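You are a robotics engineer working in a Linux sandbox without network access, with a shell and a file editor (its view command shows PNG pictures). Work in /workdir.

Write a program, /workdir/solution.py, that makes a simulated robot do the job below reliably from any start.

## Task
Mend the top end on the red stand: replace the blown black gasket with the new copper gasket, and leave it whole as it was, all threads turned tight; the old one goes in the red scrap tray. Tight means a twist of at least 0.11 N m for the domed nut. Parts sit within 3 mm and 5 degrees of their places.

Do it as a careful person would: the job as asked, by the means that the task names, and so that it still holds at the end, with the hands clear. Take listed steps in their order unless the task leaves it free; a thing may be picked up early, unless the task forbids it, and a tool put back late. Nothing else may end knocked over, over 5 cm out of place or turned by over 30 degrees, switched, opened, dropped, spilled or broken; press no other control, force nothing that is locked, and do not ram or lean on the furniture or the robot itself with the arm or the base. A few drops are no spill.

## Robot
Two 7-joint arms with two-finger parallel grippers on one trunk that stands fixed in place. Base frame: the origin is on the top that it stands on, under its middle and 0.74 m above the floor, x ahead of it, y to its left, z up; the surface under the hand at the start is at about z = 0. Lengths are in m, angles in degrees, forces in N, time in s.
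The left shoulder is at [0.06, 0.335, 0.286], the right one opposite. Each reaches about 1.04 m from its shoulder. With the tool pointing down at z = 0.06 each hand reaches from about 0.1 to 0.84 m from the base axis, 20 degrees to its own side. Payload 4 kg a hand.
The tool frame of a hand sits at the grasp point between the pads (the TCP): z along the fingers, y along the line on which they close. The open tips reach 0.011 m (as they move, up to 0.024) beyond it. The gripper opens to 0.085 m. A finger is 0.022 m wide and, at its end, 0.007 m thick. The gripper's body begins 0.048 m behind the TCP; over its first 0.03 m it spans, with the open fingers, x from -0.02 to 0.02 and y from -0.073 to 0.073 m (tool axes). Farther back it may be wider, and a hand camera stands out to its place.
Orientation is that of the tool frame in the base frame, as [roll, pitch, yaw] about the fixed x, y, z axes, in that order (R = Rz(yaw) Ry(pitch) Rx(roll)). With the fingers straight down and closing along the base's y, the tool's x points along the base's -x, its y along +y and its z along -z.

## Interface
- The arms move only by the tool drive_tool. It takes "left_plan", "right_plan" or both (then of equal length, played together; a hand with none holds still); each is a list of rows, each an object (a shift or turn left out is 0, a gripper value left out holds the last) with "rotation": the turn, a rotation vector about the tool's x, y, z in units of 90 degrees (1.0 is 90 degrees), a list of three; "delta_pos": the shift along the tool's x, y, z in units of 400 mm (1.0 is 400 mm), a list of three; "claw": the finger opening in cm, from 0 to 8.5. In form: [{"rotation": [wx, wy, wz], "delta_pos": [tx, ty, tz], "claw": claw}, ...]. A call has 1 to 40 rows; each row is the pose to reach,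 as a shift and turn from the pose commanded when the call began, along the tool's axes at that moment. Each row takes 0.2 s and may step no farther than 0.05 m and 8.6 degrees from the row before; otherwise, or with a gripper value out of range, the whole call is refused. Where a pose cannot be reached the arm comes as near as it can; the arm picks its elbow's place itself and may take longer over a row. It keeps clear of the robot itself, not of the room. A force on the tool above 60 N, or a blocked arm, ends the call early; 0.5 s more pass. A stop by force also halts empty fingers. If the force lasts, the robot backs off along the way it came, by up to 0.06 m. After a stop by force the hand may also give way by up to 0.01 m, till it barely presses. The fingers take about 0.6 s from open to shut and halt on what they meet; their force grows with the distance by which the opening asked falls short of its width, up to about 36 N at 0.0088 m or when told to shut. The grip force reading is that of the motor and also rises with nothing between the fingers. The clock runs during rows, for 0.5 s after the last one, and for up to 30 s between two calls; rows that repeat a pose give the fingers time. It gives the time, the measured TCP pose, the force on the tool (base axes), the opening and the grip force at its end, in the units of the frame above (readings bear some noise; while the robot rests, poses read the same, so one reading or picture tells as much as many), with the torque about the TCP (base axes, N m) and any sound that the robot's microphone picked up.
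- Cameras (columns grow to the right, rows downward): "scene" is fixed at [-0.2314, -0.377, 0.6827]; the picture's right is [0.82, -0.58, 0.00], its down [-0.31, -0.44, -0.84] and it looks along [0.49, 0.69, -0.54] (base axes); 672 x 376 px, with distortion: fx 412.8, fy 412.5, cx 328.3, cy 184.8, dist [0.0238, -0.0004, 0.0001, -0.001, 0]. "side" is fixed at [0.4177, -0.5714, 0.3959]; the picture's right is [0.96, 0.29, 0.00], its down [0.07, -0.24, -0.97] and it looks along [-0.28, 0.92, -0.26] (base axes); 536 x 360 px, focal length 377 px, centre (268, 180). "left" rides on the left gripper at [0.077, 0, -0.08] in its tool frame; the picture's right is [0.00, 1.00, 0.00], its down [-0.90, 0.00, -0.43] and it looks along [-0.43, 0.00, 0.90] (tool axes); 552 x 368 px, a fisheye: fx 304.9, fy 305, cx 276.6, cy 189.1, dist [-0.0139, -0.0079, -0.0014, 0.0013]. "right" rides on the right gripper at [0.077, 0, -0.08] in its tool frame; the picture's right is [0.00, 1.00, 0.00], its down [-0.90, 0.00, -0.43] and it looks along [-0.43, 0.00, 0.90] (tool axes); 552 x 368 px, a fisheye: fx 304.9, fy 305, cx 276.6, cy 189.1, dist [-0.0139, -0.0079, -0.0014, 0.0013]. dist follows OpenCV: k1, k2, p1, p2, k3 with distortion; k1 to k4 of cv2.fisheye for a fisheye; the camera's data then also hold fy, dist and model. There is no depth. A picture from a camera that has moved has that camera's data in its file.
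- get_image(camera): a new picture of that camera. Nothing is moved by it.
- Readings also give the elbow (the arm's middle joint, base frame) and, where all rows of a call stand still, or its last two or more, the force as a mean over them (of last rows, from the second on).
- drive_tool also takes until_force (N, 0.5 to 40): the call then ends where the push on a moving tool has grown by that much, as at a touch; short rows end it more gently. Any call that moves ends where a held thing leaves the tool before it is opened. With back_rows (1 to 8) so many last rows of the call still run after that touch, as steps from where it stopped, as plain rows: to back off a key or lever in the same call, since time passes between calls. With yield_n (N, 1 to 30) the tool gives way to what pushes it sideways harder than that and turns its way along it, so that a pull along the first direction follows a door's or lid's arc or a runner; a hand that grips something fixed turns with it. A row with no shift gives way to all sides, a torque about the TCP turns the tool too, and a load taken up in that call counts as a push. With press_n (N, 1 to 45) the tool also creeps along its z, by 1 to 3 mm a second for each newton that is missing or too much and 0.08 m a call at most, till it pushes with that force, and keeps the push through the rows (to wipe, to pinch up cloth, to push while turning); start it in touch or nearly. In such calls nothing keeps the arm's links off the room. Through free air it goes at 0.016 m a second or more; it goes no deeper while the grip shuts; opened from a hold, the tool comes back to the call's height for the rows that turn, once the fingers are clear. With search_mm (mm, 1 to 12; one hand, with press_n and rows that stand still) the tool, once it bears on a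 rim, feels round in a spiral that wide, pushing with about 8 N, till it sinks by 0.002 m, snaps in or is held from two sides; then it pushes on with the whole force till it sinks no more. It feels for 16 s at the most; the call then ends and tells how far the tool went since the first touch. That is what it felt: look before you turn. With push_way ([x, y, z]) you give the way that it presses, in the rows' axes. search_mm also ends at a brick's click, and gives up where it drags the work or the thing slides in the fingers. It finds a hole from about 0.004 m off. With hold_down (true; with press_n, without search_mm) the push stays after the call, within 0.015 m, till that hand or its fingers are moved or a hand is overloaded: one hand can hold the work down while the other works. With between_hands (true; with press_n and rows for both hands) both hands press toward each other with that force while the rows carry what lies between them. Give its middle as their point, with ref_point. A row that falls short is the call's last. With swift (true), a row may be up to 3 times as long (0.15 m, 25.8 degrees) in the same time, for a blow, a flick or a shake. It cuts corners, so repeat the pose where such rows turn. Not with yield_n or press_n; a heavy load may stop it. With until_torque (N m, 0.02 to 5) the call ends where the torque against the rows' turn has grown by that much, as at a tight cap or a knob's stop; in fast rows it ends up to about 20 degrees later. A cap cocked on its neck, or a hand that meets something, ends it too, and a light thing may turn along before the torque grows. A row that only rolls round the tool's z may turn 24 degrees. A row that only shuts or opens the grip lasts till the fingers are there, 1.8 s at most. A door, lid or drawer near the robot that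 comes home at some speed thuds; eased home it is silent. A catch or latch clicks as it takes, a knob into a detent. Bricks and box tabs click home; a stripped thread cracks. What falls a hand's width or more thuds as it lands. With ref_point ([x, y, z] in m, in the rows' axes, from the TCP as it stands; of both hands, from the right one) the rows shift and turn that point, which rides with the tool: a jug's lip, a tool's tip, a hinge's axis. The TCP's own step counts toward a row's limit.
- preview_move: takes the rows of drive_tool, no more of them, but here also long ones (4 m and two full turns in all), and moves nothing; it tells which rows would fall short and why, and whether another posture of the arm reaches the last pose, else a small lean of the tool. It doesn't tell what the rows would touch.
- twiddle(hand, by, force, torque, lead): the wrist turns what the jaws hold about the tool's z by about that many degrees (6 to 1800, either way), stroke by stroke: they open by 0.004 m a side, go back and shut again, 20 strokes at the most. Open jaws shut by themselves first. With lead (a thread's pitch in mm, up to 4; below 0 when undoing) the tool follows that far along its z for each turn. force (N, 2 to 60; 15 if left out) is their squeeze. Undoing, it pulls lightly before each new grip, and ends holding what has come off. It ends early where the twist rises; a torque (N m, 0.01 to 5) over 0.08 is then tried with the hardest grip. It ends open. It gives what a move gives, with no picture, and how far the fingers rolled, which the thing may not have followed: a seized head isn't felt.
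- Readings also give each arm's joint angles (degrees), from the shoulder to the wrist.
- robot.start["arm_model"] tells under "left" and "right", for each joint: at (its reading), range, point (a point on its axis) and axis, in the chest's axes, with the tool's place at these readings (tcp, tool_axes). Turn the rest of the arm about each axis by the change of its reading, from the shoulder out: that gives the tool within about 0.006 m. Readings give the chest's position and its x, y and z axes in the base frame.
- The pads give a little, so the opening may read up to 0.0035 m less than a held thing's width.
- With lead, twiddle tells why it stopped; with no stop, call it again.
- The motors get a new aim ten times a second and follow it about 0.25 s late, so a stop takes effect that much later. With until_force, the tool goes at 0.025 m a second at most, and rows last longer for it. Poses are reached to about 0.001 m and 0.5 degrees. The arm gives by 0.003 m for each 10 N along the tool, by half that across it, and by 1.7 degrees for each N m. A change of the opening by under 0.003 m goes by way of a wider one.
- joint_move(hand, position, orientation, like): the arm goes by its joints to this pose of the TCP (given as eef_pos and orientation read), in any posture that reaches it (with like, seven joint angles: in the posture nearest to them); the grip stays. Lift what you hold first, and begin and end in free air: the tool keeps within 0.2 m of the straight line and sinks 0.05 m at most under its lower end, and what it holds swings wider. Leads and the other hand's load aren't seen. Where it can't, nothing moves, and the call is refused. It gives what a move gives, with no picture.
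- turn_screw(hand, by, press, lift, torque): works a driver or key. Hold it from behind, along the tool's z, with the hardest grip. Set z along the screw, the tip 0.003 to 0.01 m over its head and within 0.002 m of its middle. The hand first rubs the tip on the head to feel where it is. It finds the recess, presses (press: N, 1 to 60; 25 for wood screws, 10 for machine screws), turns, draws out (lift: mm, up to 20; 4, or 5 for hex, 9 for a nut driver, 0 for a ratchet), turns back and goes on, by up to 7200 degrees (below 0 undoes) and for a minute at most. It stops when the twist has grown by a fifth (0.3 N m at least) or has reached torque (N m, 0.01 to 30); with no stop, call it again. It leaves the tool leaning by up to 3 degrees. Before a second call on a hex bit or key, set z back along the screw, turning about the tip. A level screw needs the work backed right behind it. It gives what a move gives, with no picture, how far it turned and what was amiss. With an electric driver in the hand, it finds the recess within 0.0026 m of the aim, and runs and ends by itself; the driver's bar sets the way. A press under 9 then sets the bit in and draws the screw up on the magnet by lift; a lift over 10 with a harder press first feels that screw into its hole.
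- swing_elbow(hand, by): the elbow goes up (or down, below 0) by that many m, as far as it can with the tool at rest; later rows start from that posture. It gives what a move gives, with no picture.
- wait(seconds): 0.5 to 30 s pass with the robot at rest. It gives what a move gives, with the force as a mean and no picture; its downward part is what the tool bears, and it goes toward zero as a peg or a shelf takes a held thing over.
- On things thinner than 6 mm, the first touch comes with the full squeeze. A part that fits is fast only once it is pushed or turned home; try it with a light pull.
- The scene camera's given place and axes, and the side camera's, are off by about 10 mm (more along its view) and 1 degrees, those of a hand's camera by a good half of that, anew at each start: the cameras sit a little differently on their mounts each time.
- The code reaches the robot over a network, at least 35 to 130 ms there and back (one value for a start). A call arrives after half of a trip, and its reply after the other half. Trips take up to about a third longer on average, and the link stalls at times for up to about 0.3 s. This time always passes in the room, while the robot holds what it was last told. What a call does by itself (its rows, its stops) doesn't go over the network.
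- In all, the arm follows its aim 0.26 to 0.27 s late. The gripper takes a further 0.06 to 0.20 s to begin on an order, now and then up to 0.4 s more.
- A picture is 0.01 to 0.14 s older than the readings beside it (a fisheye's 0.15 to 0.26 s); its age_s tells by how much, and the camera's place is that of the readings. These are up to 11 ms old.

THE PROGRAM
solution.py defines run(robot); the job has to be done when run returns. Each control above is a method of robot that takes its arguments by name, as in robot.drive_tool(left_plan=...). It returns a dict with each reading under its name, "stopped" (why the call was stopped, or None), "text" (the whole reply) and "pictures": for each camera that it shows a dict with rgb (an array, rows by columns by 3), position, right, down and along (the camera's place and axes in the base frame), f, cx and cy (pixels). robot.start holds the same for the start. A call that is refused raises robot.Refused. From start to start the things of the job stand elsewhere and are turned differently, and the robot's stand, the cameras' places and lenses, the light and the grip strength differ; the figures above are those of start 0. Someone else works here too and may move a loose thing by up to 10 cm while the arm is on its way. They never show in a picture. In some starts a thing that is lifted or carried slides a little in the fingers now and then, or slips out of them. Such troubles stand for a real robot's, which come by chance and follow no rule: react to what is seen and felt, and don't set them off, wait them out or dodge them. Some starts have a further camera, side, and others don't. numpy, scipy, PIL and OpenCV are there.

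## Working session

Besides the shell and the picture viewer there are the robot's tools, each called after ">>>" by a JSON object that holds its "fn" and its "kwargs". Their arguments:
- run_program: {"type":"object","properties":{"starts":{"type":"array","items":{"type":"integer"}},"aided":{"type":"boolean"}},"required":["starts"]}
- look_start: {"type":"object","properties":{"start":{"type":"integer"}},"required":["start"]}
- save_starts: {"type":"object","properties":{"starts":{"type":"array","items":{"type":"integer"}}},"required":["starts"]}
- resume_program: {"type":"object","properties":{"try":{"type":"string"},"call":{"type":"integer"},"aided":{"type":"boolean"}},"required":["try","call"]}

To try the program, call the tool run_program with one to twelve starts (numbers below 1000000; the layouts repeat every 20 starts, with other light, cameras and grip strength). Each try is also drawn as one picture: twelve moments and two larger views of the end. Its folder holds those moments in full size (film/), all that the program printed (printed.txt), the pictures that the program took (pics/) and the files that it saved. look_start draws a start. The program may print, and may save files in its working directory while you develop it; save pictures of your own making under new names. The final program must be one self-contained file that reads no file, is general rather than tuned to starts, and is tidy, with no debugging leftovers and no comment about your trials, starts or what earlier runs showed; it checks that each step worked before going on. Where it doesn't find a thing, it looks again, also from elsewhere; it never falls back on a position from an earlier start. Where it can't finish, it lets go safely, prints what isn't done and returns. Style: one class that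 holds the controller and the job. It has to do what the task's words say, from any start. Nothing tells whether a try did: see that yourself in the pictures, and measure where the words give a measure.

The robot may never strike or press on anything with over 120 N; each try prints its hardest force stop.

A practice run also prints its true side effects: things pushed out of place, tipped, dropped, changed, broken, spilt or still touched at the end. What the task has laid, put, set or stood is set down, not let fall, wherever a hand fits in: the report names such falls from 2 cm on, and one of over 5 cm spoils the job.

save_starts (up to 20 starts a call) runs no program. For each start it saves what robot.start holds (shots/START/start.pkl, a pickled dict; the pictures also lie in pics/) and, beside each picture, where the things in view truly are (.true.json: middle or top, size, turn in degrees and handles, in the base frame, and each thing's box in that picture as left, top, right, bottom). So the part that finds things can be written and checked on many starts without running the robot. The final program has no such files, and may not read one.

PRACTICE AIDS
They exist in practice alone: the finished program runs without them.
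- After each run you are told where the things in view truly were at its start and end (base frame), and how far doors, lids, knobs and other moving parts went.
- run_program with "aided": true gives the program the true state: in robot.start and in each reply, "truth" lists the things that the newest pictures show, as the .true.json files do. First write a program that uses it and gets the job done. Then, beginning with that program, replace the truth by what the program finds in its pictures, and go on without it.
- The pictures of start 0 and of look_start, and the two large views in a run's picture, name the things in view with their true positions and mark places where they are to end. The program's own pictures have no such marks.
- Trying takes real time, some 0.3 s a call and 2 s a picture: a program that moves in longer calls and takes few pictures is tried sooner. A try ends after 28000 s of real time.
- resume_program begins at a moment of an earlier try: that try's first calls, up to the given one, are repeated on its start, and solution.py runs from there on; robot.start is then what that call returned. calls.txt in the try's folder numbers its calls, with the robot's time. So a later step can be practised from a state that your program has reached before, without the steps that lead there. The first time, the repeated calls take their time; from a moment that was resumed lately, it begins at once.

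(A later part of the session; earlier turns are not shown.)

View /workdir/pics/scenes0.png

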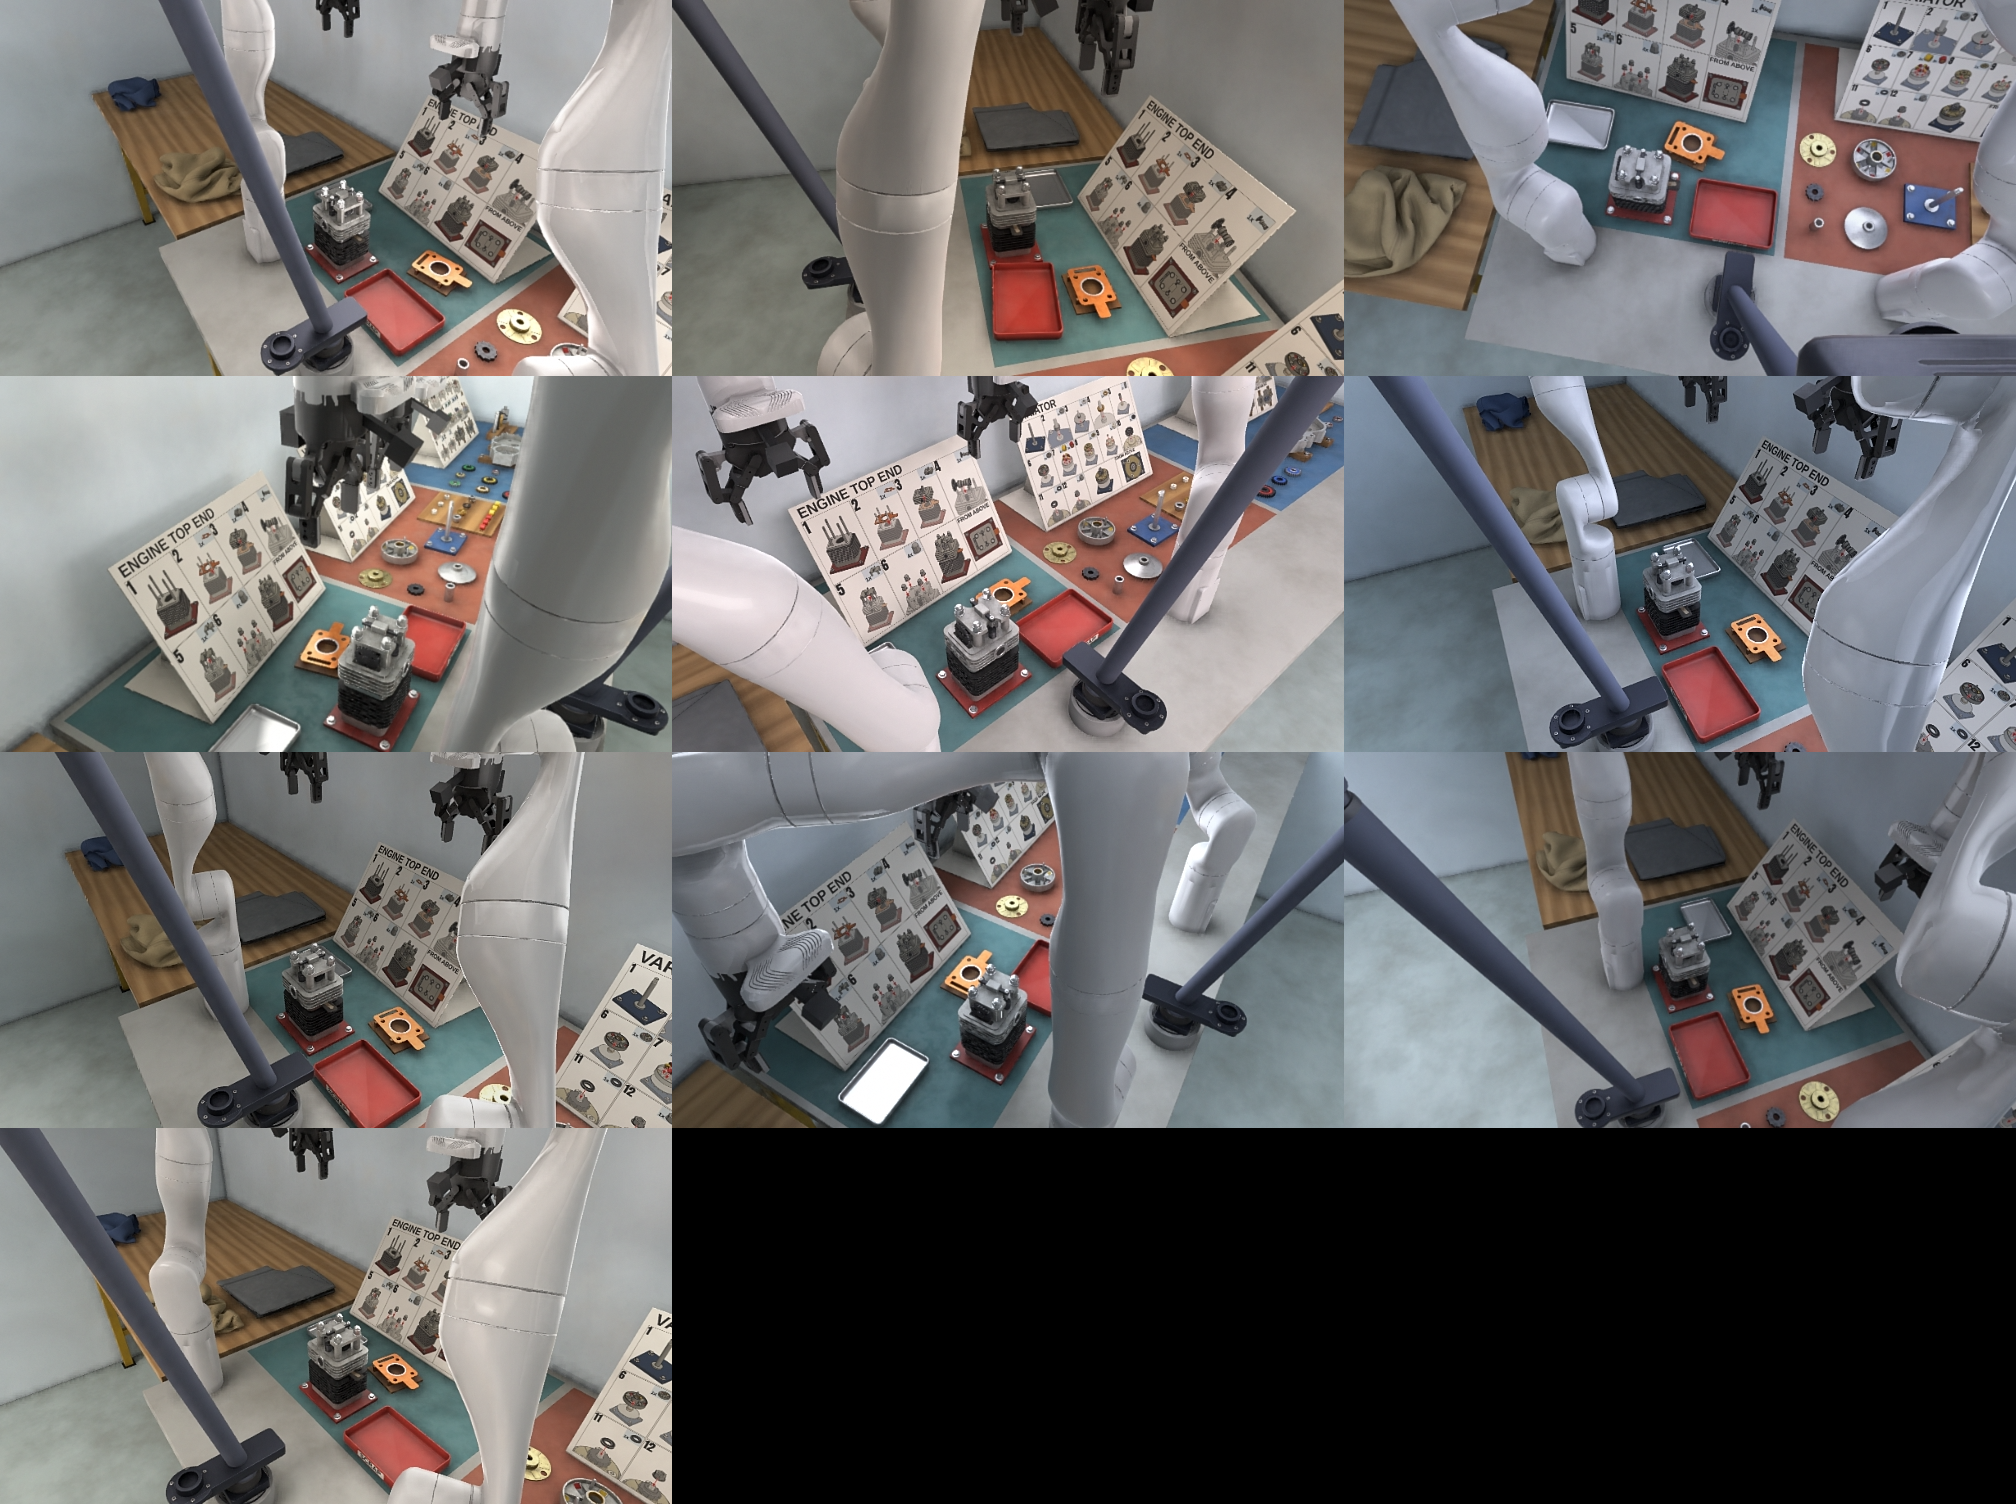

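View /workdir/pics/scenes1.png

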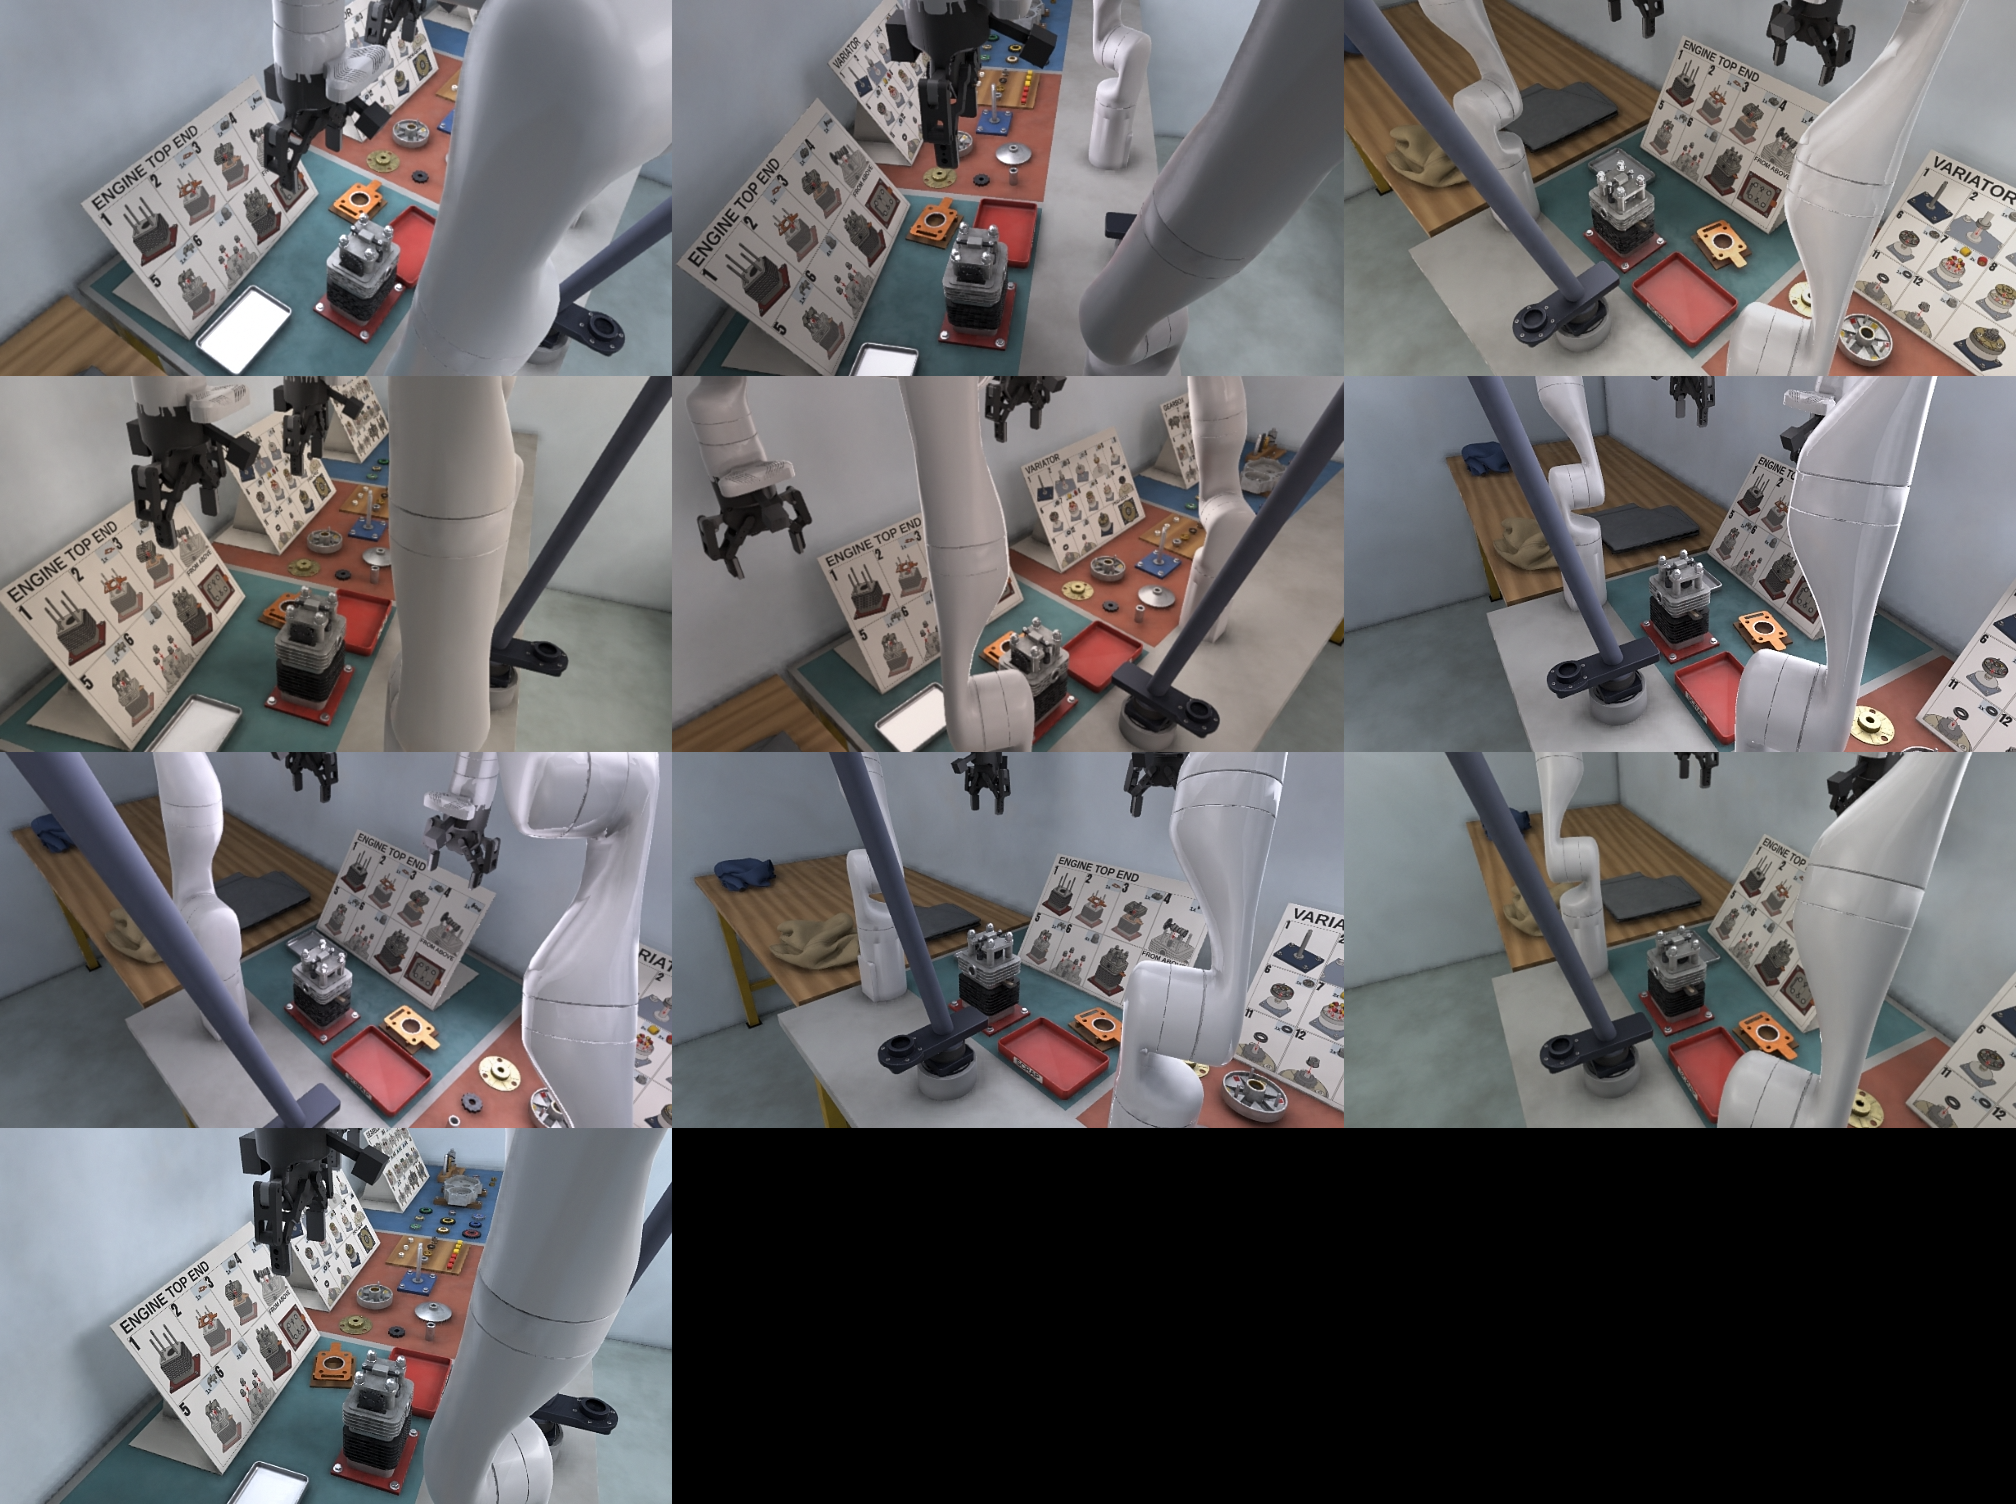

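```bash
mkdir -p /workdir/dev && cd /workdir/dev && cat > base.py <<'EOF'
import pickle, time
import numpy as np
import cv2
from scipy.spatial.transform import Rotation as Rot

DOWN = np.array([[-1.,0,0],[0,1,0],[0,0,-1]])
def rz(a): return Rot.from_euler('z',a,degrees=True).as_matrix()
def ry(a): return Rot.from_euler('y',a,degrees=True).as_matrix()
def rx(a): return Rot.from_euler('x',a,degrees=True).as_matrix()
def down(yaw=0,tilt=0):
    return rz(yaw)@DOWN@ry(tilt)

class Dev:
    def __init__(s, robot):
        s.r=robot; s.last=robot.start; s.n=0; s.log=[]
    def pose(s,h='right'):
        return np.array(s.last[h+'_eef_pos']), Rot.from_euler('xyz',s.last[h+'_orientation'],degrees=True).as_matrix()
    def show(s,tag='',h='right'):
        l=s.last
        print(tag,'t',l['t'],'p',l[h+'_eef_pos'],'o',l[h+'_orientation'],'F',l[h+'_contact_force'],'M',l[h+'_moment'],'op',l[h+'_opening'],'g',l[h+'_grasp_force'],'J',l[h+'_joint angles'],'stop',l['stopped'])
    def rows(s,h,p,R,step=0.04,turn=8.0,claw=None,hold=0):
        p0,R0=s.pose(h)
        if p is None: p=p0
        if R is None: R=R0
        d=R0.T@(np.array(p)-p0); w=Rot.from_matrix(R0.T@R).as_rotvec(degrees=True)
        n=max(1,int(np.ceil(max(np.linalg.norm(d)/step,np.linalg.norm(w)/turn))))
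        rows=[]
        for i in list(range(1,n+1))+[n]*hold:
            row={'delta_pos':(d*i/n/0.4).tolist(),'rotation':(w*i/n/90).tolist()}
            if claw is not None: row['claw']=claw*100
            rows.append(row)
        return rows
    def move(s,p=None,R=None,h='right',step=0.04,turn=8.0,claw=None,hold=0,**kw):
        while True:
            rows=s.rows(h,p,R,step,turn,claw,hold)
            s.last=s.r.drive_tool(**{h+'_plan':rows[:40]},**kw)
            if len(rows)<=40 or s.last['stopped']: break
        return s.last
    def rel(s,d=(0,0,0),h='right',n=1,claw=None,w=(0,0,0),hold=0,**kw):
        p0,R0=s.pose(h)
        d=R0.T@np.array(d,float); w=R0.T@np.array(w,float)
        rows=[]
        for i in list(range(1,n+1))+[n]*hold:
            row={'delta_pos':(d*i/n/0.4).tolist(),'rotation':(w*i/n/90).tolist()}
            if claw is not None: row['claw']=claw*100
            rows.append(row)
        s.last=s.r.drive_tool(**{h+'_plan':rows},**kw); return s.last
    def grip(s,w,h='right'):
        s.last=s.r.drive_tool(**{h+'_plan':[{'claw':w*100}]}); return s.last
    def pic(s,cam='right',tag=''):
        rep=s.r.get_image(camera=cam)
        p=dict(rep['pictures'][cam])
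        for k in rep:
            if k.startswith('right_') or k.startswith('left_'): p[k]=rep[k]
        for k in s.last:
            if (k.startswith('right_') or k.startswith('left_')) and k not in p: p[k]=s.last[k]
        p['truth']=rep.get('truth'); p['tag']=tag; p['cam']=cam
        pickle.dump(p,open(f'v{s.n:03d}_{cam}_{tag}.pkl','wb')); s.n+=1
        return p
    def lookat(s,target,dist,yaw,elev,h='right'):
        # camera axis through target; elev = angle of the view from straight down, toward the hand's forward
        R=rz(yaw)@ry(25.5-elev)@DOWN
        along=R@np.array([-0.43,0,0.903])
        c=np.array(target)-dist*along
        return c-R@np.array([0.077,0,-0.08]),R
EOF
cat > e1.py <<'EOF'
def run(robot):
    d=Dev(robot)
    print(robot.start.keys())
    E=np.array([0.185,0.205,0.0])
    d.move([0.30,0.50,0.45],None,h='left'); print(d.last['text']); print(d.last.keys(), list(d.last['pictures']))
    for yaw,elev,dist,tz in [(0,0,0.2,0.17),(90,0,0.2,0.17),(90,25.5,0.17,0.17),(90,50,0.2,0.15),(90,75,0.22,0.14),(135,60,0.22,0.14),(180,60,0.22,0.14),(180,25.5,0.17,0.17),(90,25.5,0.17,0.17),(45,50,0.2,0.14),(0,25.5,0.17,0.17),(-45,25.5,0.17,0.17),(-90,25.5,0.17,0.17),(-90,45,0.2,0.17)]:
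        p,R=d.lookat(E+[0,0,tz],dist,yaw,elev)
        pv=robot.preview_move(right_plan=d.rows('right',p,R,step=1,turn=400))
        print(yaw,elev,p,pv['text'][:300])
        p0,R0=d.pose()
        d.move([p0[0],p0[1],max(p0[2],0.27)]) 
        d.move([p[0],p[1],max(p[2],0.27)],R)
        if p[2]<0.27: d.move(p,R)
        d.show()
        q=d.pic('right',f'{yaw}_{elev}')
    print(robot.get_image(camera='scene').keys())
    print(q['truth'])
EOF
cat base.py e1.py > ../solution.py
python3 -c "
exec(open('base.py').read())
d=Dev.__new__(Dev)
E=np.array([0.185,0.205,0.0])
for yaw,elev,dist,tz in [(0,0,0.2,0.17),(90,0,0.2,0.17),(90,25.5,0.17,0.17),(90,50,0.2,0.15),(90,75,0.22,0.14),(135,60,0.22,0.14),(180,60,0.22,0.14),(180,25.5,0.17,0.17),(45,50,0.2,0.14),(0,25.5,0.17,0.17),(-90,45,0.2,0.17)]:
    p,R=d.lookat(E+[0,0,tz],dist,yaw,elev); print(yaw,elev,p.round(3),R[:,2].round(2),(R@np.array([-0.43,0,0.903])).round(2))
"
```

```text
0 0 [0.22  0.205 0.265] [-0.43  0.   -0.9 ] [-0.  0. -1.]
90 0 [0.185 0.24  0.265] [-0.   -0.43 -0.9 ] [-0. -0. -1.]
90 25.5 [0.185 0.209 0.244] [ 0.  0. -1.] [ 0.    0.43 -0.9 ]
90 50 [0.185 0.155 0.238] [ 0.    0.41 -0.91] [ 0.    0.77 -0.64]
90 75 [0.185 0.103 0.204] [ 0.    0.76 -0.65] [ 0.    0.97 -0.26]
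135 60 [0.243 0.147 0.228] [-0.4   0.4  -0.82] [-0.61  0.61 -0.5 ]
180 60 [0.267 0.205 0.228] [-0.57  0.   -0.82] [-0.87  0.   -0.5 ]
180 25.5 [0.181 0.205 0.244] [ 0.  0. -1.] [-0.43  0.   -0.9 ]
45 50 [0.15  0.17  0.228] [ 0.29  0.29 -0.91] [ 0.54  0.54 -0.64]
0 25.5 [0.189 0.205 0.244] [ 0.  0. -1.] [ 0.43  0.   -0.9 ]
-90 45 [0.185 0.247 0.262] [ 0.   -0.33 -0.94] [ 0.   -0.71 -0.71]
```

>>> {"fn": "run_program", "kwargs": {"starts": [0], "aided": true}}

```text
start 0: the program ran to its end; ended at 55 s after 72 calls; force stops 0; side effects: none; picture: runs/002_start0/film.png
truly, at the start (base frame, m): new copper gasket middle [0.328, 0.023, 0.021], turned -78.0 degrees; finned cylinder head middle [0.184, 0.208, 0.129], turned -90.0 degrees; camshaft middle [0.185, 0.215, 0.151], turned -90.0 degrees; rocker carrier middle [0.185, 0.205, 0.162], turned -90.0 degrees; domed nut middle [0.161, 0.234, 0.182], turned -90.0 degrees; domed nut middle [0.209, 0.234, 0.182], turned -90.0 degrees; domed nut middle [0.161, 0.176, 0.182], turned -90.0 degrees; domed nut middle [0.209, 0.176, 0.182], turned -90.0 degrees; blown black gasket middle [0.185, 0.195, 0.097], turned -90.0 degrees; scrap tray top [0.172, 0.015, 0.004], turned -90.0 degrees; top end leaflet middle [0.511, 0.147, 0.133], turned -94.0 degrees; wooden gasket rest middle [0.325, 0.038, 0.01], turned -78.0 degrees; red scrap tray middle [0.172, 0.015, 0.012], turned -90.0 degrees; ramp plate middle [0.35, -0.15, 0.007], turned -90.0 degrees; black starter ratchet middle [0.25, -0.15, 0.005], turned -90.0 degrees; long steel sleeve middle [0.175, -0.155, 0.02], turned -90.0 degrees
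truly, at the end (base frame, m): new copper gasket middle [0.328, 0.023, 0.021], turned -78.0 degrees; finned cylinder head middle [0.184, 0.208, 0.129], turned -90.0 degrees; camshaft middle [0.185, 0.215, 0.151], turned -90.0 degrees; rocker carrier middle [0.185, 0.205, 0.162], turned -90.0 degrees; domed nut middle [0.161, 0.234, 0.182], turned -90.0 degrees; domed nut middle [0.209, 0.234, 0.182], turned -90.0 degrees; domed nut middle [0.161, 0.176, 0.182], turned -90.0 degrees; domed nut middle [0.209, 0.176, 0.182], turned -90.0 degrees; blown black gasket middle [0.185, 0.195, 0.097], turned -90.0 degrees; scrap tray top [0.172, 0.015, 0.004], turned -90.0 degrees; steel parts pan middle [0.315, 0.38, 0.008], turned -90.0 degrees; red scrap tray middle [0.172, 0.015, 0.012], turned -90.0 degrees; wooden gasket rest middle [0.325, 0.038, 0.01], turned -78.0 degrees; top end leaflet middle [0.511, 0.147, 0.133], turned -94.0 degrees
0 45 [0.185      0.24706474 0.26182547] right hand would fall short: row 1 (row 1: joint 6 at its end (1 is at the shoulder); short by 0.007 m and 3.0 degrees; no clear posture reaches the last pose from here; it does with the tool turned by [15.0, 0.0, 0.0] degrees about the base axes)
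 t 55.3 p [0.1847, 0.2376, 0.2695] o [-179.7, 15.6, 90.1] F [-0.7, -0.4, 0.6] M [-0.01, 0.03, -0.03] op 0.0854 g 0.0 J [86.8, 58.4, 42.1, 24.3, 149.7, -117.3, -158.4] stop None
dict_keys(['stopped', 'text', 'taken', 'truth', 'pictures'])
[{'name': 'new copper gasket', 'centre': [0.328, 0.023, 0.021], 'size': [0.125, 0.071, 0.002], 'yaw': -78.0, 'tilt': 0, 'foot_top_z': [0.02, 0.022]}, {'name': 'finned cylinder head', 'centre': [0.184, 0.208, 0.129], 'size': [0.107, 0.094, 0.063], 'yaw': -90.0, 'tilt': 0, 'foot_top_z': [0.097, 0.161]}, {'name': 'camshaft', 'centre': [0.185, 0.215, 0.151], 'size': [0.072, 0.04, 0.04], 'yaw': -90.0, 'tilt': 0, 'foot_top_z': [0.131, 0.172]}, {'name': 'rocker carrier', 'centre': [0.185, 0.205, 0.162], 'size': [0.076, 0.066, 0.049], 'yaw': -90.0, 'tilt': 0, 'foot_top_z': [0.137, 0.186]}, {'name': 'domed nut', 'centre': [0.161, 0.234, 0.182], 'size': [0.017, 0.017, 0.018], 'yaw': -90.0, 'tilt': 0, 'foot_top_z': [0.173, 0.191]}, {'name': 'domed nut', 'centre': [0.209, 0.234, 0.182], 'size': [0.017, 0.017, 0.018], 'yaw': -90.0, 'tilt': 0, 'foot_top_z': [0.173, 0.191]}, {'name': 'domed nut', 'centre': [0.161, 0.176, 0.182], 'size': [0.017, 0.017, 0.018], 'yaw': -90.0, 'tilt': 0, 'foot_top_z': [0.173, 0.191]}, {'name': 'domed nut', 'centre': [0.209, 0.176, 0.182], 'size': [0.017, 0.017, 0.018], 'yaw': -90.0, 'tilt': 0, 'foot_top_z': [0.173, 0.191]}, {'name': 'blown black gasket', 'centre': [0.185, 0.195, 0.097], 'size': [0.125, 0.071, 0.002], 'yaw': -90.0, 'tilt': 0, 'foot_top_z': [0.096, 0.098]}, {'name': 'scrap tray', 'top': [0.172, 0.015, 0.004], 'size': [0.164, 0.119], 'yaw': -90.0}, {'name': 'steel parts pan', 'centre': [0.315, 0.38, 0.008], 'size': [0.15, 0.1, 0.016], 'yaw': -90.0, 'tilt': 0, 'foot_top_z': [0.0, 0.016]}, {'name': 'red scrap tray',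 'centre': [0.172, 0.015, 0.012], 'size': [0.17, 0.125, 0.024], 'yaw': -90.0, 'tilt': 0, 'foot_top_z': [0.0, 0.024]}, {'name': 'wooden gasket rest', 'centre': [0.325, 0.038, 0.01], 'size': [0.1, 0.09, 0.02], 'yaw': -78.0, 'tilt': 0, 'foot_top_z': [0.0, 0.02]}, {'name': 'top end leaflet', 'centre': [0.511, 0.147, 0.133], 'size': [0.42, 0.193, 0.265], 'yaw': -94.0, 'tilt': 0, 'foot_top_z': [0.0, 0.265]}]
```

```bash
cd /workdir; ls runs/002_start0 runs/002_start0/*/ | head -80; cut -c1-420 runs/002_start0/printed.txt | head -56; head -5 runs/002_start0/calls.txt | cut -c1-300
```

```text
runs/002_start0:
calls.txt
film
film.png
pics
printed.txt
solution.py
v000_right_0_0.pkl
v001_right_90_0.pkl
v002_right_90_25.5.pkl
v003_right_90_50.pkl
v004_right_90_75.pkl
v005_right_135_60.pkl
v006_right_180_60.pkl
v007_right_180_25.5.pkl
v008_right_90_25.5.pkl
v009_right_45_50.pkl
v010_right_0_25.5.pkl
v011_right_-45_25.5.pkl
v012_right_-90_25.5.pkl
v013_right_-90_45.pkl

runs/002_start0/film/:
00_0s.png
01_5s.png
02_11s.png
03_17s.png
04_25s.png
05_31s.png
06_37s.png
07_42s.png
08_48s.png
09_53s.png
10_55s.png
11_55s.png

runs/002_start0/pics/:
000_left.json
000_left.png
000_right.json
000_right.png
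000_scene.json
000_scene.png
000_side.json
000_side.png
006_right.json
006_right.png
012_right.json
012_right.png
018_right.json
018_right.png
023_right.json
023_right.png
029_right.json
029_right.png
035_right.json
035_right.png
040_right.json
040_right.png
046_right.json
046_right.png
052_right.json
052_right.png
057_right.json
057_right.png
063_right.json
063_right.png
069_right.json
069_right.png
074_right.json
074_right.png
080_right.json
080_right.png
081_scene.json
081_scene.png
dict_keys(['stopped', 'text', 't', 'left_eef_pos', 'left_orientation', 'left_contact_force', 'left_moment', 'left_opening', 'left_grasp_force', 'left_joint angles', 'left_elbow', 'right_eef_pos', 'right_orientation', 'right_contact_force', 'right_moment', 'right_opening', 'right_grasp_force', 'right_joint angles', 'right_elbow', 'chest position', 'chest axes', 'truth', 'pictures', 'arm_model'])
t: 1.0
left_eef_pos: [0.2977, 0.5011, 0.4491]
left_orientation: [-179.9, 0.2, -180.0]
left_contact_force: [-1.0, 0.5, -0.3]
left_moment: [0.04, -0.01, 0.01]
left_opening: 0.0851
left_grasp_force: 0.1
left_joint angles: [-0.3, -4.0, 32.9, 83.7, 2.0, 99.5, -146.6]
left_elbow: [0.0321, 0.3383, 0.7065]
right_eef_pos: [0.3694, 0.0716, 0.3461]
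right_orientation: [180.0, 0.0, 180.0]
right_contact_force: [0.6, 0.4, -0.9]
right_moment: [0.0, 0.01, 0.02]
right_opening: 0.0854
right_grasp_force: 0.0
right_joint angles: [55.9, 27.2, 6.6, 63.7, -3.0, 89.3, 130.0]
right_elbow: [0.1698, -0.172, 0.6599]
left joints allow a turn about the tool's z of: [360.0, -30.0]
chest position: [-0.0001, 0.0001, 0.2858]
chest axes: [[1.0, 0.0, 0.0], [0.0, 1.0, 0.0], [0.0, 0.0, 1.0]]
dict_keys(['stopped', 'text', 't', 'left_eef_pos', 'left_orientation', 'left_contact_force', 'left_moment', 'left_opening', 'left_grasp_force', 'left_joint angles', 'left_elbow', 'right_eef_pos', 'right_orientation', 'right_contact_force', 'right_moment', 'right_opening', 'right_grasp_force', 'right_joint angles', 'right_elbow', "left joints allow a turn about the tool's z of", 'chest position', 'chest axes', 'truth'
0 0 [0.22018615 0.205      0.26467468] every row is in reach
 t 4.3 p [0.2205, 0.2056, 0.2655] o [179.8, -25.5, -179.9] F [0.6, -0.1, -0.7] M [0.0, -0.02, -0.02] op 0.0854 g 0.0 J [60.6, 45.1, -1.3, 51.9, -21.5, 95.2, 118.9] stop None
90 0 [0.185      0.24018615 0.26467468] right hand would fall short: row 1 (row 1: joint 6 at its end (1 is at the shoulder); short by 0.03 m and 55.0 degrees; no clear posture reaches the last pose from here; it does with the tool turned by [21.0, 19.0, -9.0] degrees about the base axes)
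 t 7.9 p [0.2068, 0.216, 0.2699] o [179.0, -24.9, -144.0] F [0.5, 0.4, 1.2] M [0.02, -0.02, 0.04] op 0.0854 g 0.2 J [63.2, 59.7, -24.2, 23.3, 3.6, 117.5, 137.6] stop None
90 25.5 [0.185   0.2089  0.24351] every row is in reach
 t 11.7 p [0.184, 0.2092, 0.2423] o [179.9, 0.0, -90.1] F [0.1, -0.9, -0.4] M [0.01, -0.03, 0.0] op 0.0854 g 0.1 J [56.4, 42.5, -43.0, 66.4, 27.7, 80.9, 174.2] stop None
90 50 [0.185      0.15509221 0.23780986] every row is in reach
 t 14.8 p [0.1845, 0.1552, 0.2377] o [179.8, 24.5, -89.7] F [0.1, 0.3, 0.0] M [-0.03, -0.02, -0.01] op 0.0854 g 0.1 J [23.5, 32.5, -69.9, 105.7, 42.2, 42.5, 160.2] stop None
90 75 [0.185      0.10333994 0.20368036] every row is in reach
 t 18.6 p [0.1852, 0.1031, 0.2016] o [180.0, 49.4, -89.7] F [-0.5, -0.2, 0.1] M [0.01, 0.03, 0.04] op 0.0854 g 0.0 J [29.2, 18.9, -34.2, 140.5, 35.7, -23.8, 173.8] stop None
135 60 [0.2427808  0.1472192  0.22782206] every row is in reach
 t 25.7 p [0.2431, 0.1463, 0.2269] o [179.8, 34.6, -45.4] F [-0.6, -0.8, -0.5] M [-0.01, 0.06, 0.0] op 0.0854 g 0.1 J [51.9, 28.9, 4.7, 94.3, 137.6, -62.5, 108.9] stop None
180 60 [0.26671438 0.205      0.22782206] every row is in reach
 t 29.5 p [0.2662, 0.2048, 0.2265] o [-179.8, 34.9, -0.1] F [-0.3, -0.5, 0.0] M [0.01, 0.04, 0.03] op 0.0854 g 0.1 J [54.4, 55.2, 0.3, 43.0, 151.3, -102.2, 124.7] stop None
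180 25.5 [0.1811  0.205   0.24351] every row is in reach
 t 33.0 p [0.18, 0.2063, 0.2428] o [179.9, 0.1, 0.1] F [0.2, -0.4, -0.3] M [0.03, 0.04, -0.02] op 0.0854 g 0.0 J [91.7, 36.9, 27.4, 69.0, 163.5, -77.9, 114.5] stop None
90 25.5 [0.185   0.2089  0.24351] every row is in reach
 t 37.6 p [0.1847, 0.2103, 0.245] o [-180.0, -0.1, -89.9] F [-0.1, -0.1, 0.1] M [0.05, -0.01, -0.02] op 0.0854 g 0.0 J [101.8, 42.4, 51.6, 68.0, 147.8, -83.6, 35.4] stop None
45 50 [0.14970986 0.16970986 0.22780986] every row is in reach
 t 41.4 p [0.1506, 0.1684, 0.2278] o [-179.9, 24.5, -134.8] F [-0.2, -0.2, -0.3] M [0.08, -0.01, 0.0] op 0.0854 g 0.0 J [138.0, 36.1, 75.4, 104.6, 146.1, -45.4, -7.8] stop None
0 25.5 [0.1889  0.205   0.24351] every row is in reach
 t 45.1 p [0.19, 0.2048, 0.2449] o [179.9, -0.1, -179.9] F [0.1, 0.8, 0.2] M [0.01, -0.02, 0.02] op 0.0854 g 0.1 J [107.1, 47.6, 68.4, 69.7, 136.5, -88.8, -46.3] stop None
-45 25.5 [0.18775772 0.20224228 0.24351   ] every row is in reach
 t 48.5 p [0.1875, 0.2023, 0.244] o [179.9, 0.0, 135.3] F [0.1, 0.1, 0.4] M [0.02, 0.02, 0.0] op 0.0854 g 0.0 J [108.2, 48.0, 70.1, 70.6, 135.7, -88.9, -90.4] stop None
-90 25.5 [0.185   0.2011  0.24351] every row is in reach
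 t 51.9 p [0.1847, 0.2011, 0.2429] o [-179.8, -0.1, 90.5] F [-0.9, -0.3, -0.4] M [-0.01, 0.01, 0.03] op 0.0854 g 0.1 J [108.2, 47.5, 69.2, 71.0, 136.2, -88.5, -135.6] stop None
-90 45 [0.185      0.24706474 0.26182547] right hand would fall short: row 1 (row 1: joint 6 at its end (1 is at the shoulder); short by 0.007 m and 3.0 degrees; no clear posture reaches the last pose from here; it does with the tool turned by [15.0, 0.0, 0.0] degrees about the base axes)
 t 55.3 p [0.1847, 0.2376, 0.2695] o [-179.7, 15.6, 90.1] F [-0.7, -0.4, 0.6] M [-0.01, 0.03, -0.03] op 0.0854 g 0.0 J [86.8, 58.4, 42.1, 24.3, 149.7, -117.3, -158.4] stop None
dict_keys(['stopped', 'text', 'taken', 'truth', 'pictures'])
[{'name': 'new copper gasket', 'centre': [0.328, 0.023, 0.021], 'size': [0.125, 0.071, 0.002], 'yaw': -78.0, 'tilt': 0, 'foot_top_z': [0.02, 0.022]}, {'name': 'finned cylinder head', 'centre': [0.184, 0.208, 0.129], 'size': [0.107, 0.094, 0.063], 'yaw': -90.0, 'tilt': 0, 'foot_top_z': [0.097, 0.161]}, {'name': 'camshaft', 'centre': [0.185, 0.215, 0.151], 'size': [0.072, 0.04, 0.04], 'yaw': -90.0, 'tilt': 0, 'foot_top
1 1.0 s drive_tool
2 1.0 s preview_move
3 1.8 s drive_tool
4 3.5 s drive_tool
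5 4.3 s drive_tool
```

```bash
cd /workdir/dev && cat > tools.py <<'EOF'
import pickle,glob,sys,os
import numpy as np, cv2
from scipy.spatial.transform import Rotation as Rot
def load(run,pat='*'):
    d=glob.glob(f'/workdir/runs/{run}*')[0] if not os.path.isdir(run) else run
    return [pickle.load(open(f,'rb')) for f in sorted(glob.glob(f'{d}/v{pat}.pkl'))]
def cam_axes(p):
    return np.array([p['right'],p['down'],p['along']],float).T
def project(p,X,C=None,A=None):
    C=np.array(p['position']) if C is None else C
    A=cam_axes(p) if A is None else A
    v=(np.atleast_2d(X)-C)@A
    if p.get('model')=='fisheye':
        r=np.hypot(v[:,0],v[:,1]); th=np.arctan2(r,v[:,2]); k=p['dist']
        td=th*(1+k[0]*th**2+k[1]*th**4+k[2]*th**6+k[3]*th**8)
        s=td/np.maximum(r,1e-12)
        return np.c_[p['f']*v[:,0]*s+p['cx'],p['fy']*v[:,1]*s+p['cy']]
    x=v[:,0]/v[:,2];y=v[:,1]/v[:,2]
    if p.get('model')=='radial':
        k=p['dist'];r2=x*x+y*y;g=1+k[0]*r2+k[1]*r2*r2+k[4]*r2**3
        x,y=x*g+2*k[2]*x*y+k[3]*(r2+2*x*x),y*g+k[2]*(r2+2*y*y)+2*k[3]*x*y
    return np.c_[p['f']*x+p['cx'],p.get('fy',p['f'])*y+p['cy']]
def crop(p,X,half=100,zoom=3,gamma=1.0):
    u,v=project(p,X)[0]
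    M=np.array([[zoom,0,-(u-half)*zoom],[0,zoom,-(v-half)*zoom]],float)
    im=cv2.warpAffine(p['rgb'],M,(int(2*half*zoom),int(2*half*zoom)),flags=cv2.INTER_CUBIC)
    return (255*(im/255.)**gamma).astype(np.uint8)
def montage(ims,cols,name,labels=None):
    h=max(i.shape[0] for i in ims);w=max(i.shape[1] for i in ims)
    rows=(len(ims)+cols-1)//cols
    W=np.zeros((rows*h,cols*w,3),np.uint8)
    for k,i in enumerate(ims):
        if i.ndim==2: i=np.dstack([i]*3)
        i=np.ascontiguousarray(i)
        if labels: 
            i=i.copy(); cv2.putText(i,str(labels[k]),(3,14),0,0.5,(255,255,0),1,cv2.LINE_AA)
        W[(k//cols)*h:(k//cols)*h+i.shape[0],(k%cols)*w:(k%cols)*w+i.shape[1]]=i
    cv2.imwrite(f'/workdir/pics/{name}.png',W[:,:,::-1])
EOF
python3 -c "
from tools import *
P=load('002')
montage([crop(P[i],[0.185,0.205,0.155],110,3,0.8) for i in [0,3,4,5,6,10]],3,'a',[P[i]['tag'] for i in [0,3,4,5,6,10]])
"
```

```text
(no output)
```

View /workdir/pics/a.png

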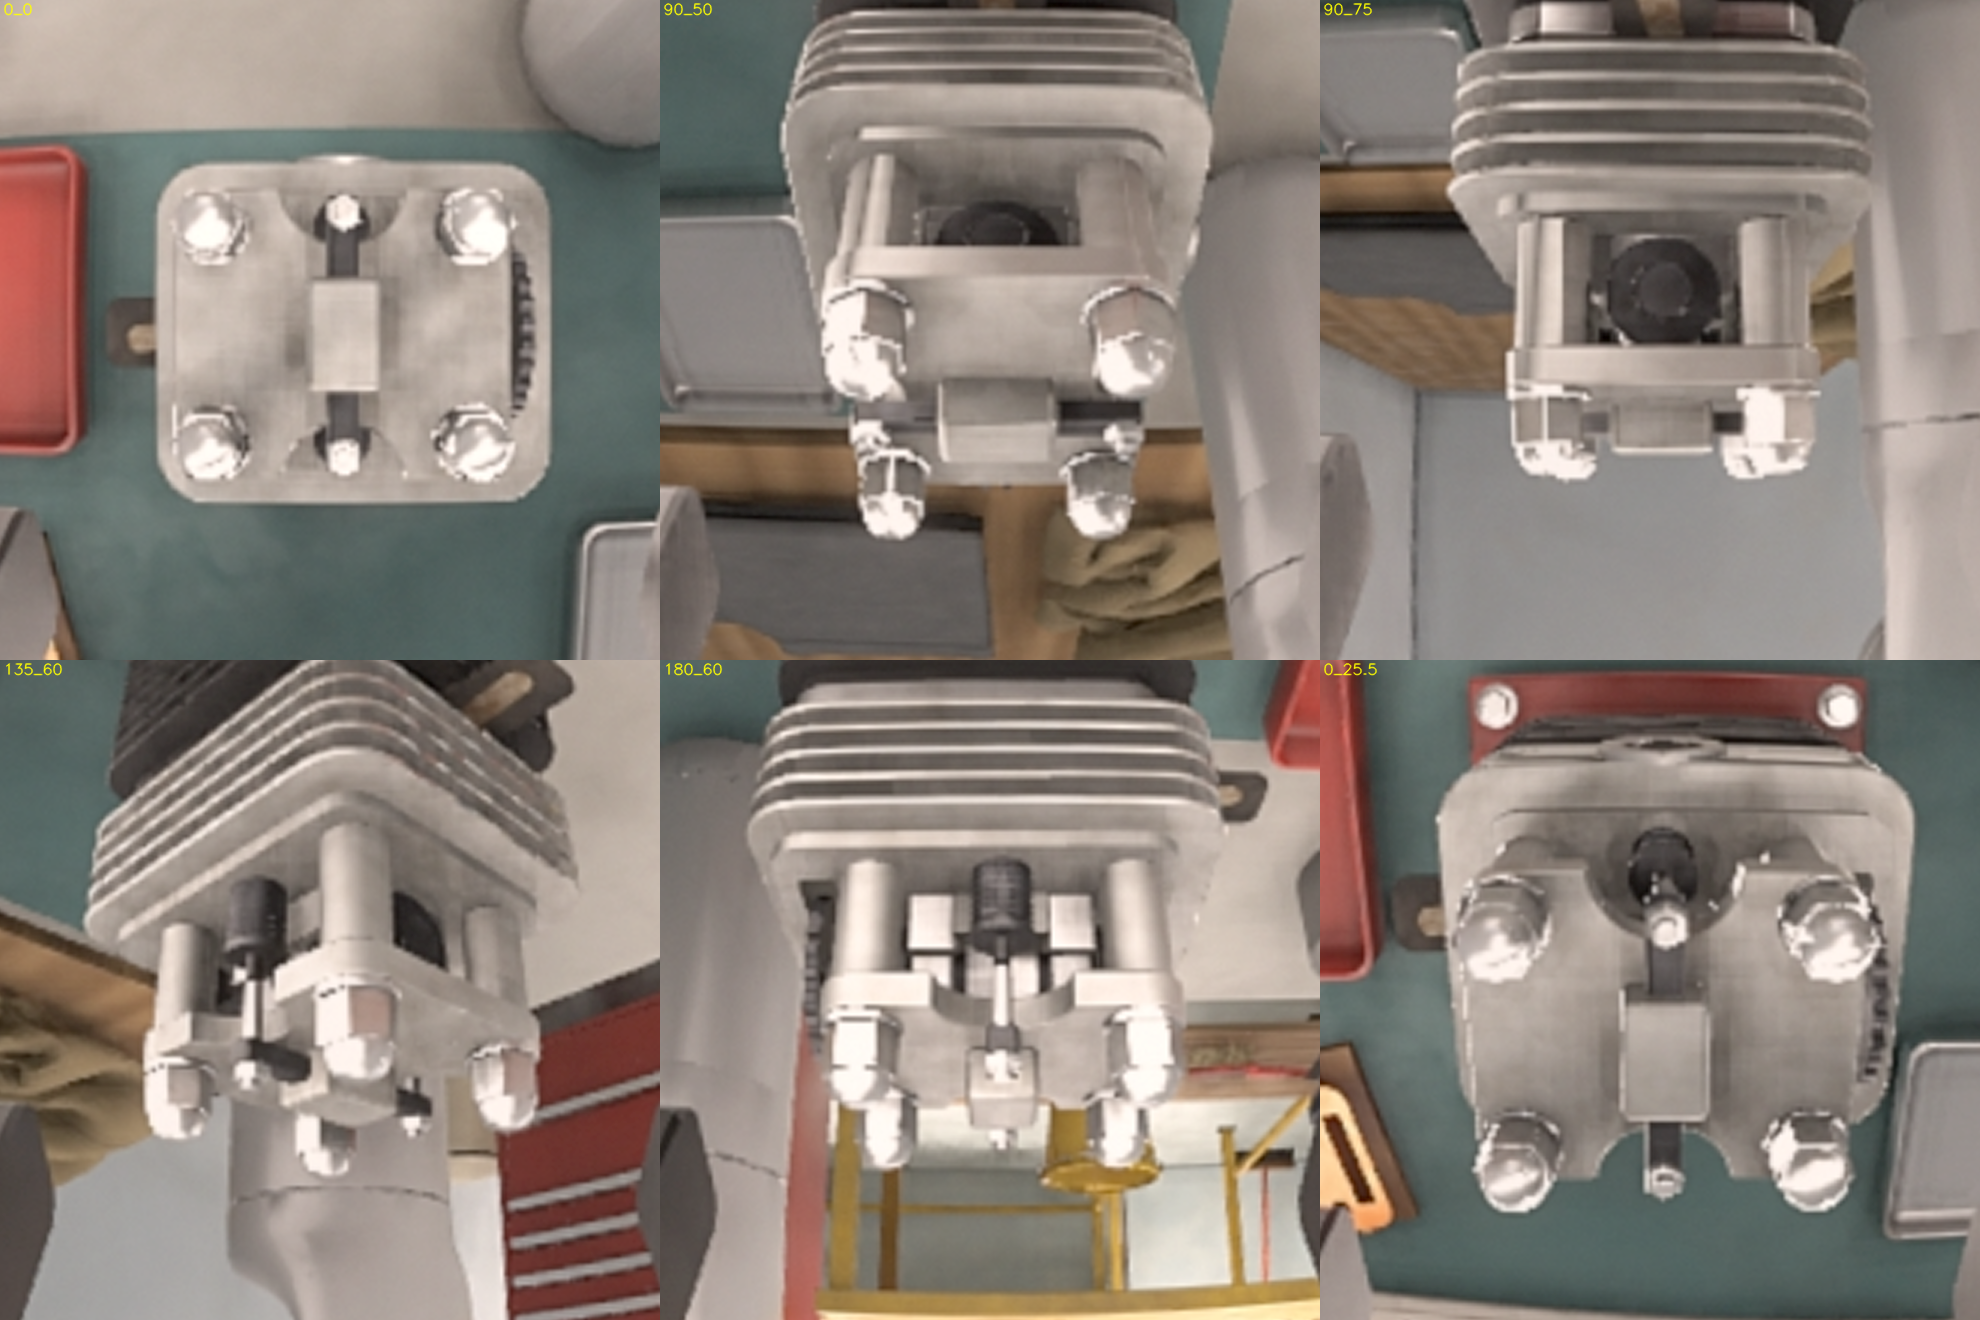

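```bash
cd /workdir/dev && cat >> base.py <<'EOF'
    def jmove(s,p,R,h='right',like=None):
        if like is None:
            sy=-0.33 if h=='right' else 0.33
            az=np.degrees(np.arctan2(p[1]-sy,p[0]-0.06))
            yaw=np.degrees(np.arctan2(-R[1,0],-R[0,0]))
            j7=(180+yaw-az+180)%360-180
            like=[az,30,0,70,0,80,j7] if h=='right' else [-az,30,0,70,0,80,-j7]
        s.last=s.r.joint_move(hand=h,position=list(map(float,p)),orientation=Rot.from_matrix(R).as_euler('xyz',degrees=True).tolist(),like=[float(x) for x in like])
        return s.last
    def extra(s):
        std=('t:','left_','right_','chest')
        return ' | '.join(l for l in s.last['text'].split('\n') if not l.startswith(std))
    def truth(s,*names,cam='scene'):
        t=s.r.get_image(camera=cam)['truth']
        for x in t:
            if any(n in x['name'] for n in names): print('   T',x['name'],x.get('centre'),x['size'],x['yaw'],x.get('tilt'),x.get('foot_top_z'))
    def exact(s,p,R,h='right',**kw):
        s.move(p,R,h,**kw)
        for i in range(2):
            p0,R0=s.pose(h)
            if np.linalg.norm(p0-p)<0.0003 and np.linalg.norm(Rot.from_matrix(R0.T@R).as_rotvec())<0.004: break
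            s.move(p,R,h)
EOF
cat > e2.py <<'EOF'
def run(robot):
    d=Dev(robot)
    E=np.array([0.185,0.205,0.0])
    d.move([0.30,0.55,0.45],None,h='left')
    R=down(180)
    d.jmove(E+[0.024,-0.029,0.30],R); d.show('jm'); print(d.extra())
    d.exact(E+[0.024,-0.029,0.23],R,claw=0.024); d.show('above'); d.pic('right','above')
    d.exact(E+[0.024,-0.029,0.2005],R); d.show('at'); d.pic('right','at')
    d.grip(0.0); d.show('shut'); d.pic('right','shut')
    d.truth('nut')
    for i in range(6):
        d.last=robot.twiddle(hand='right',by=-360,force=30,lead=-1.25); d.show('tw'); print(d.extra())
        d.truth('nut')
        d.pic('right','tw')
        if 'off' in d.extra(): break
EOF
cat base.py e2.py > ../solution.py
```

```text
(no output)
```

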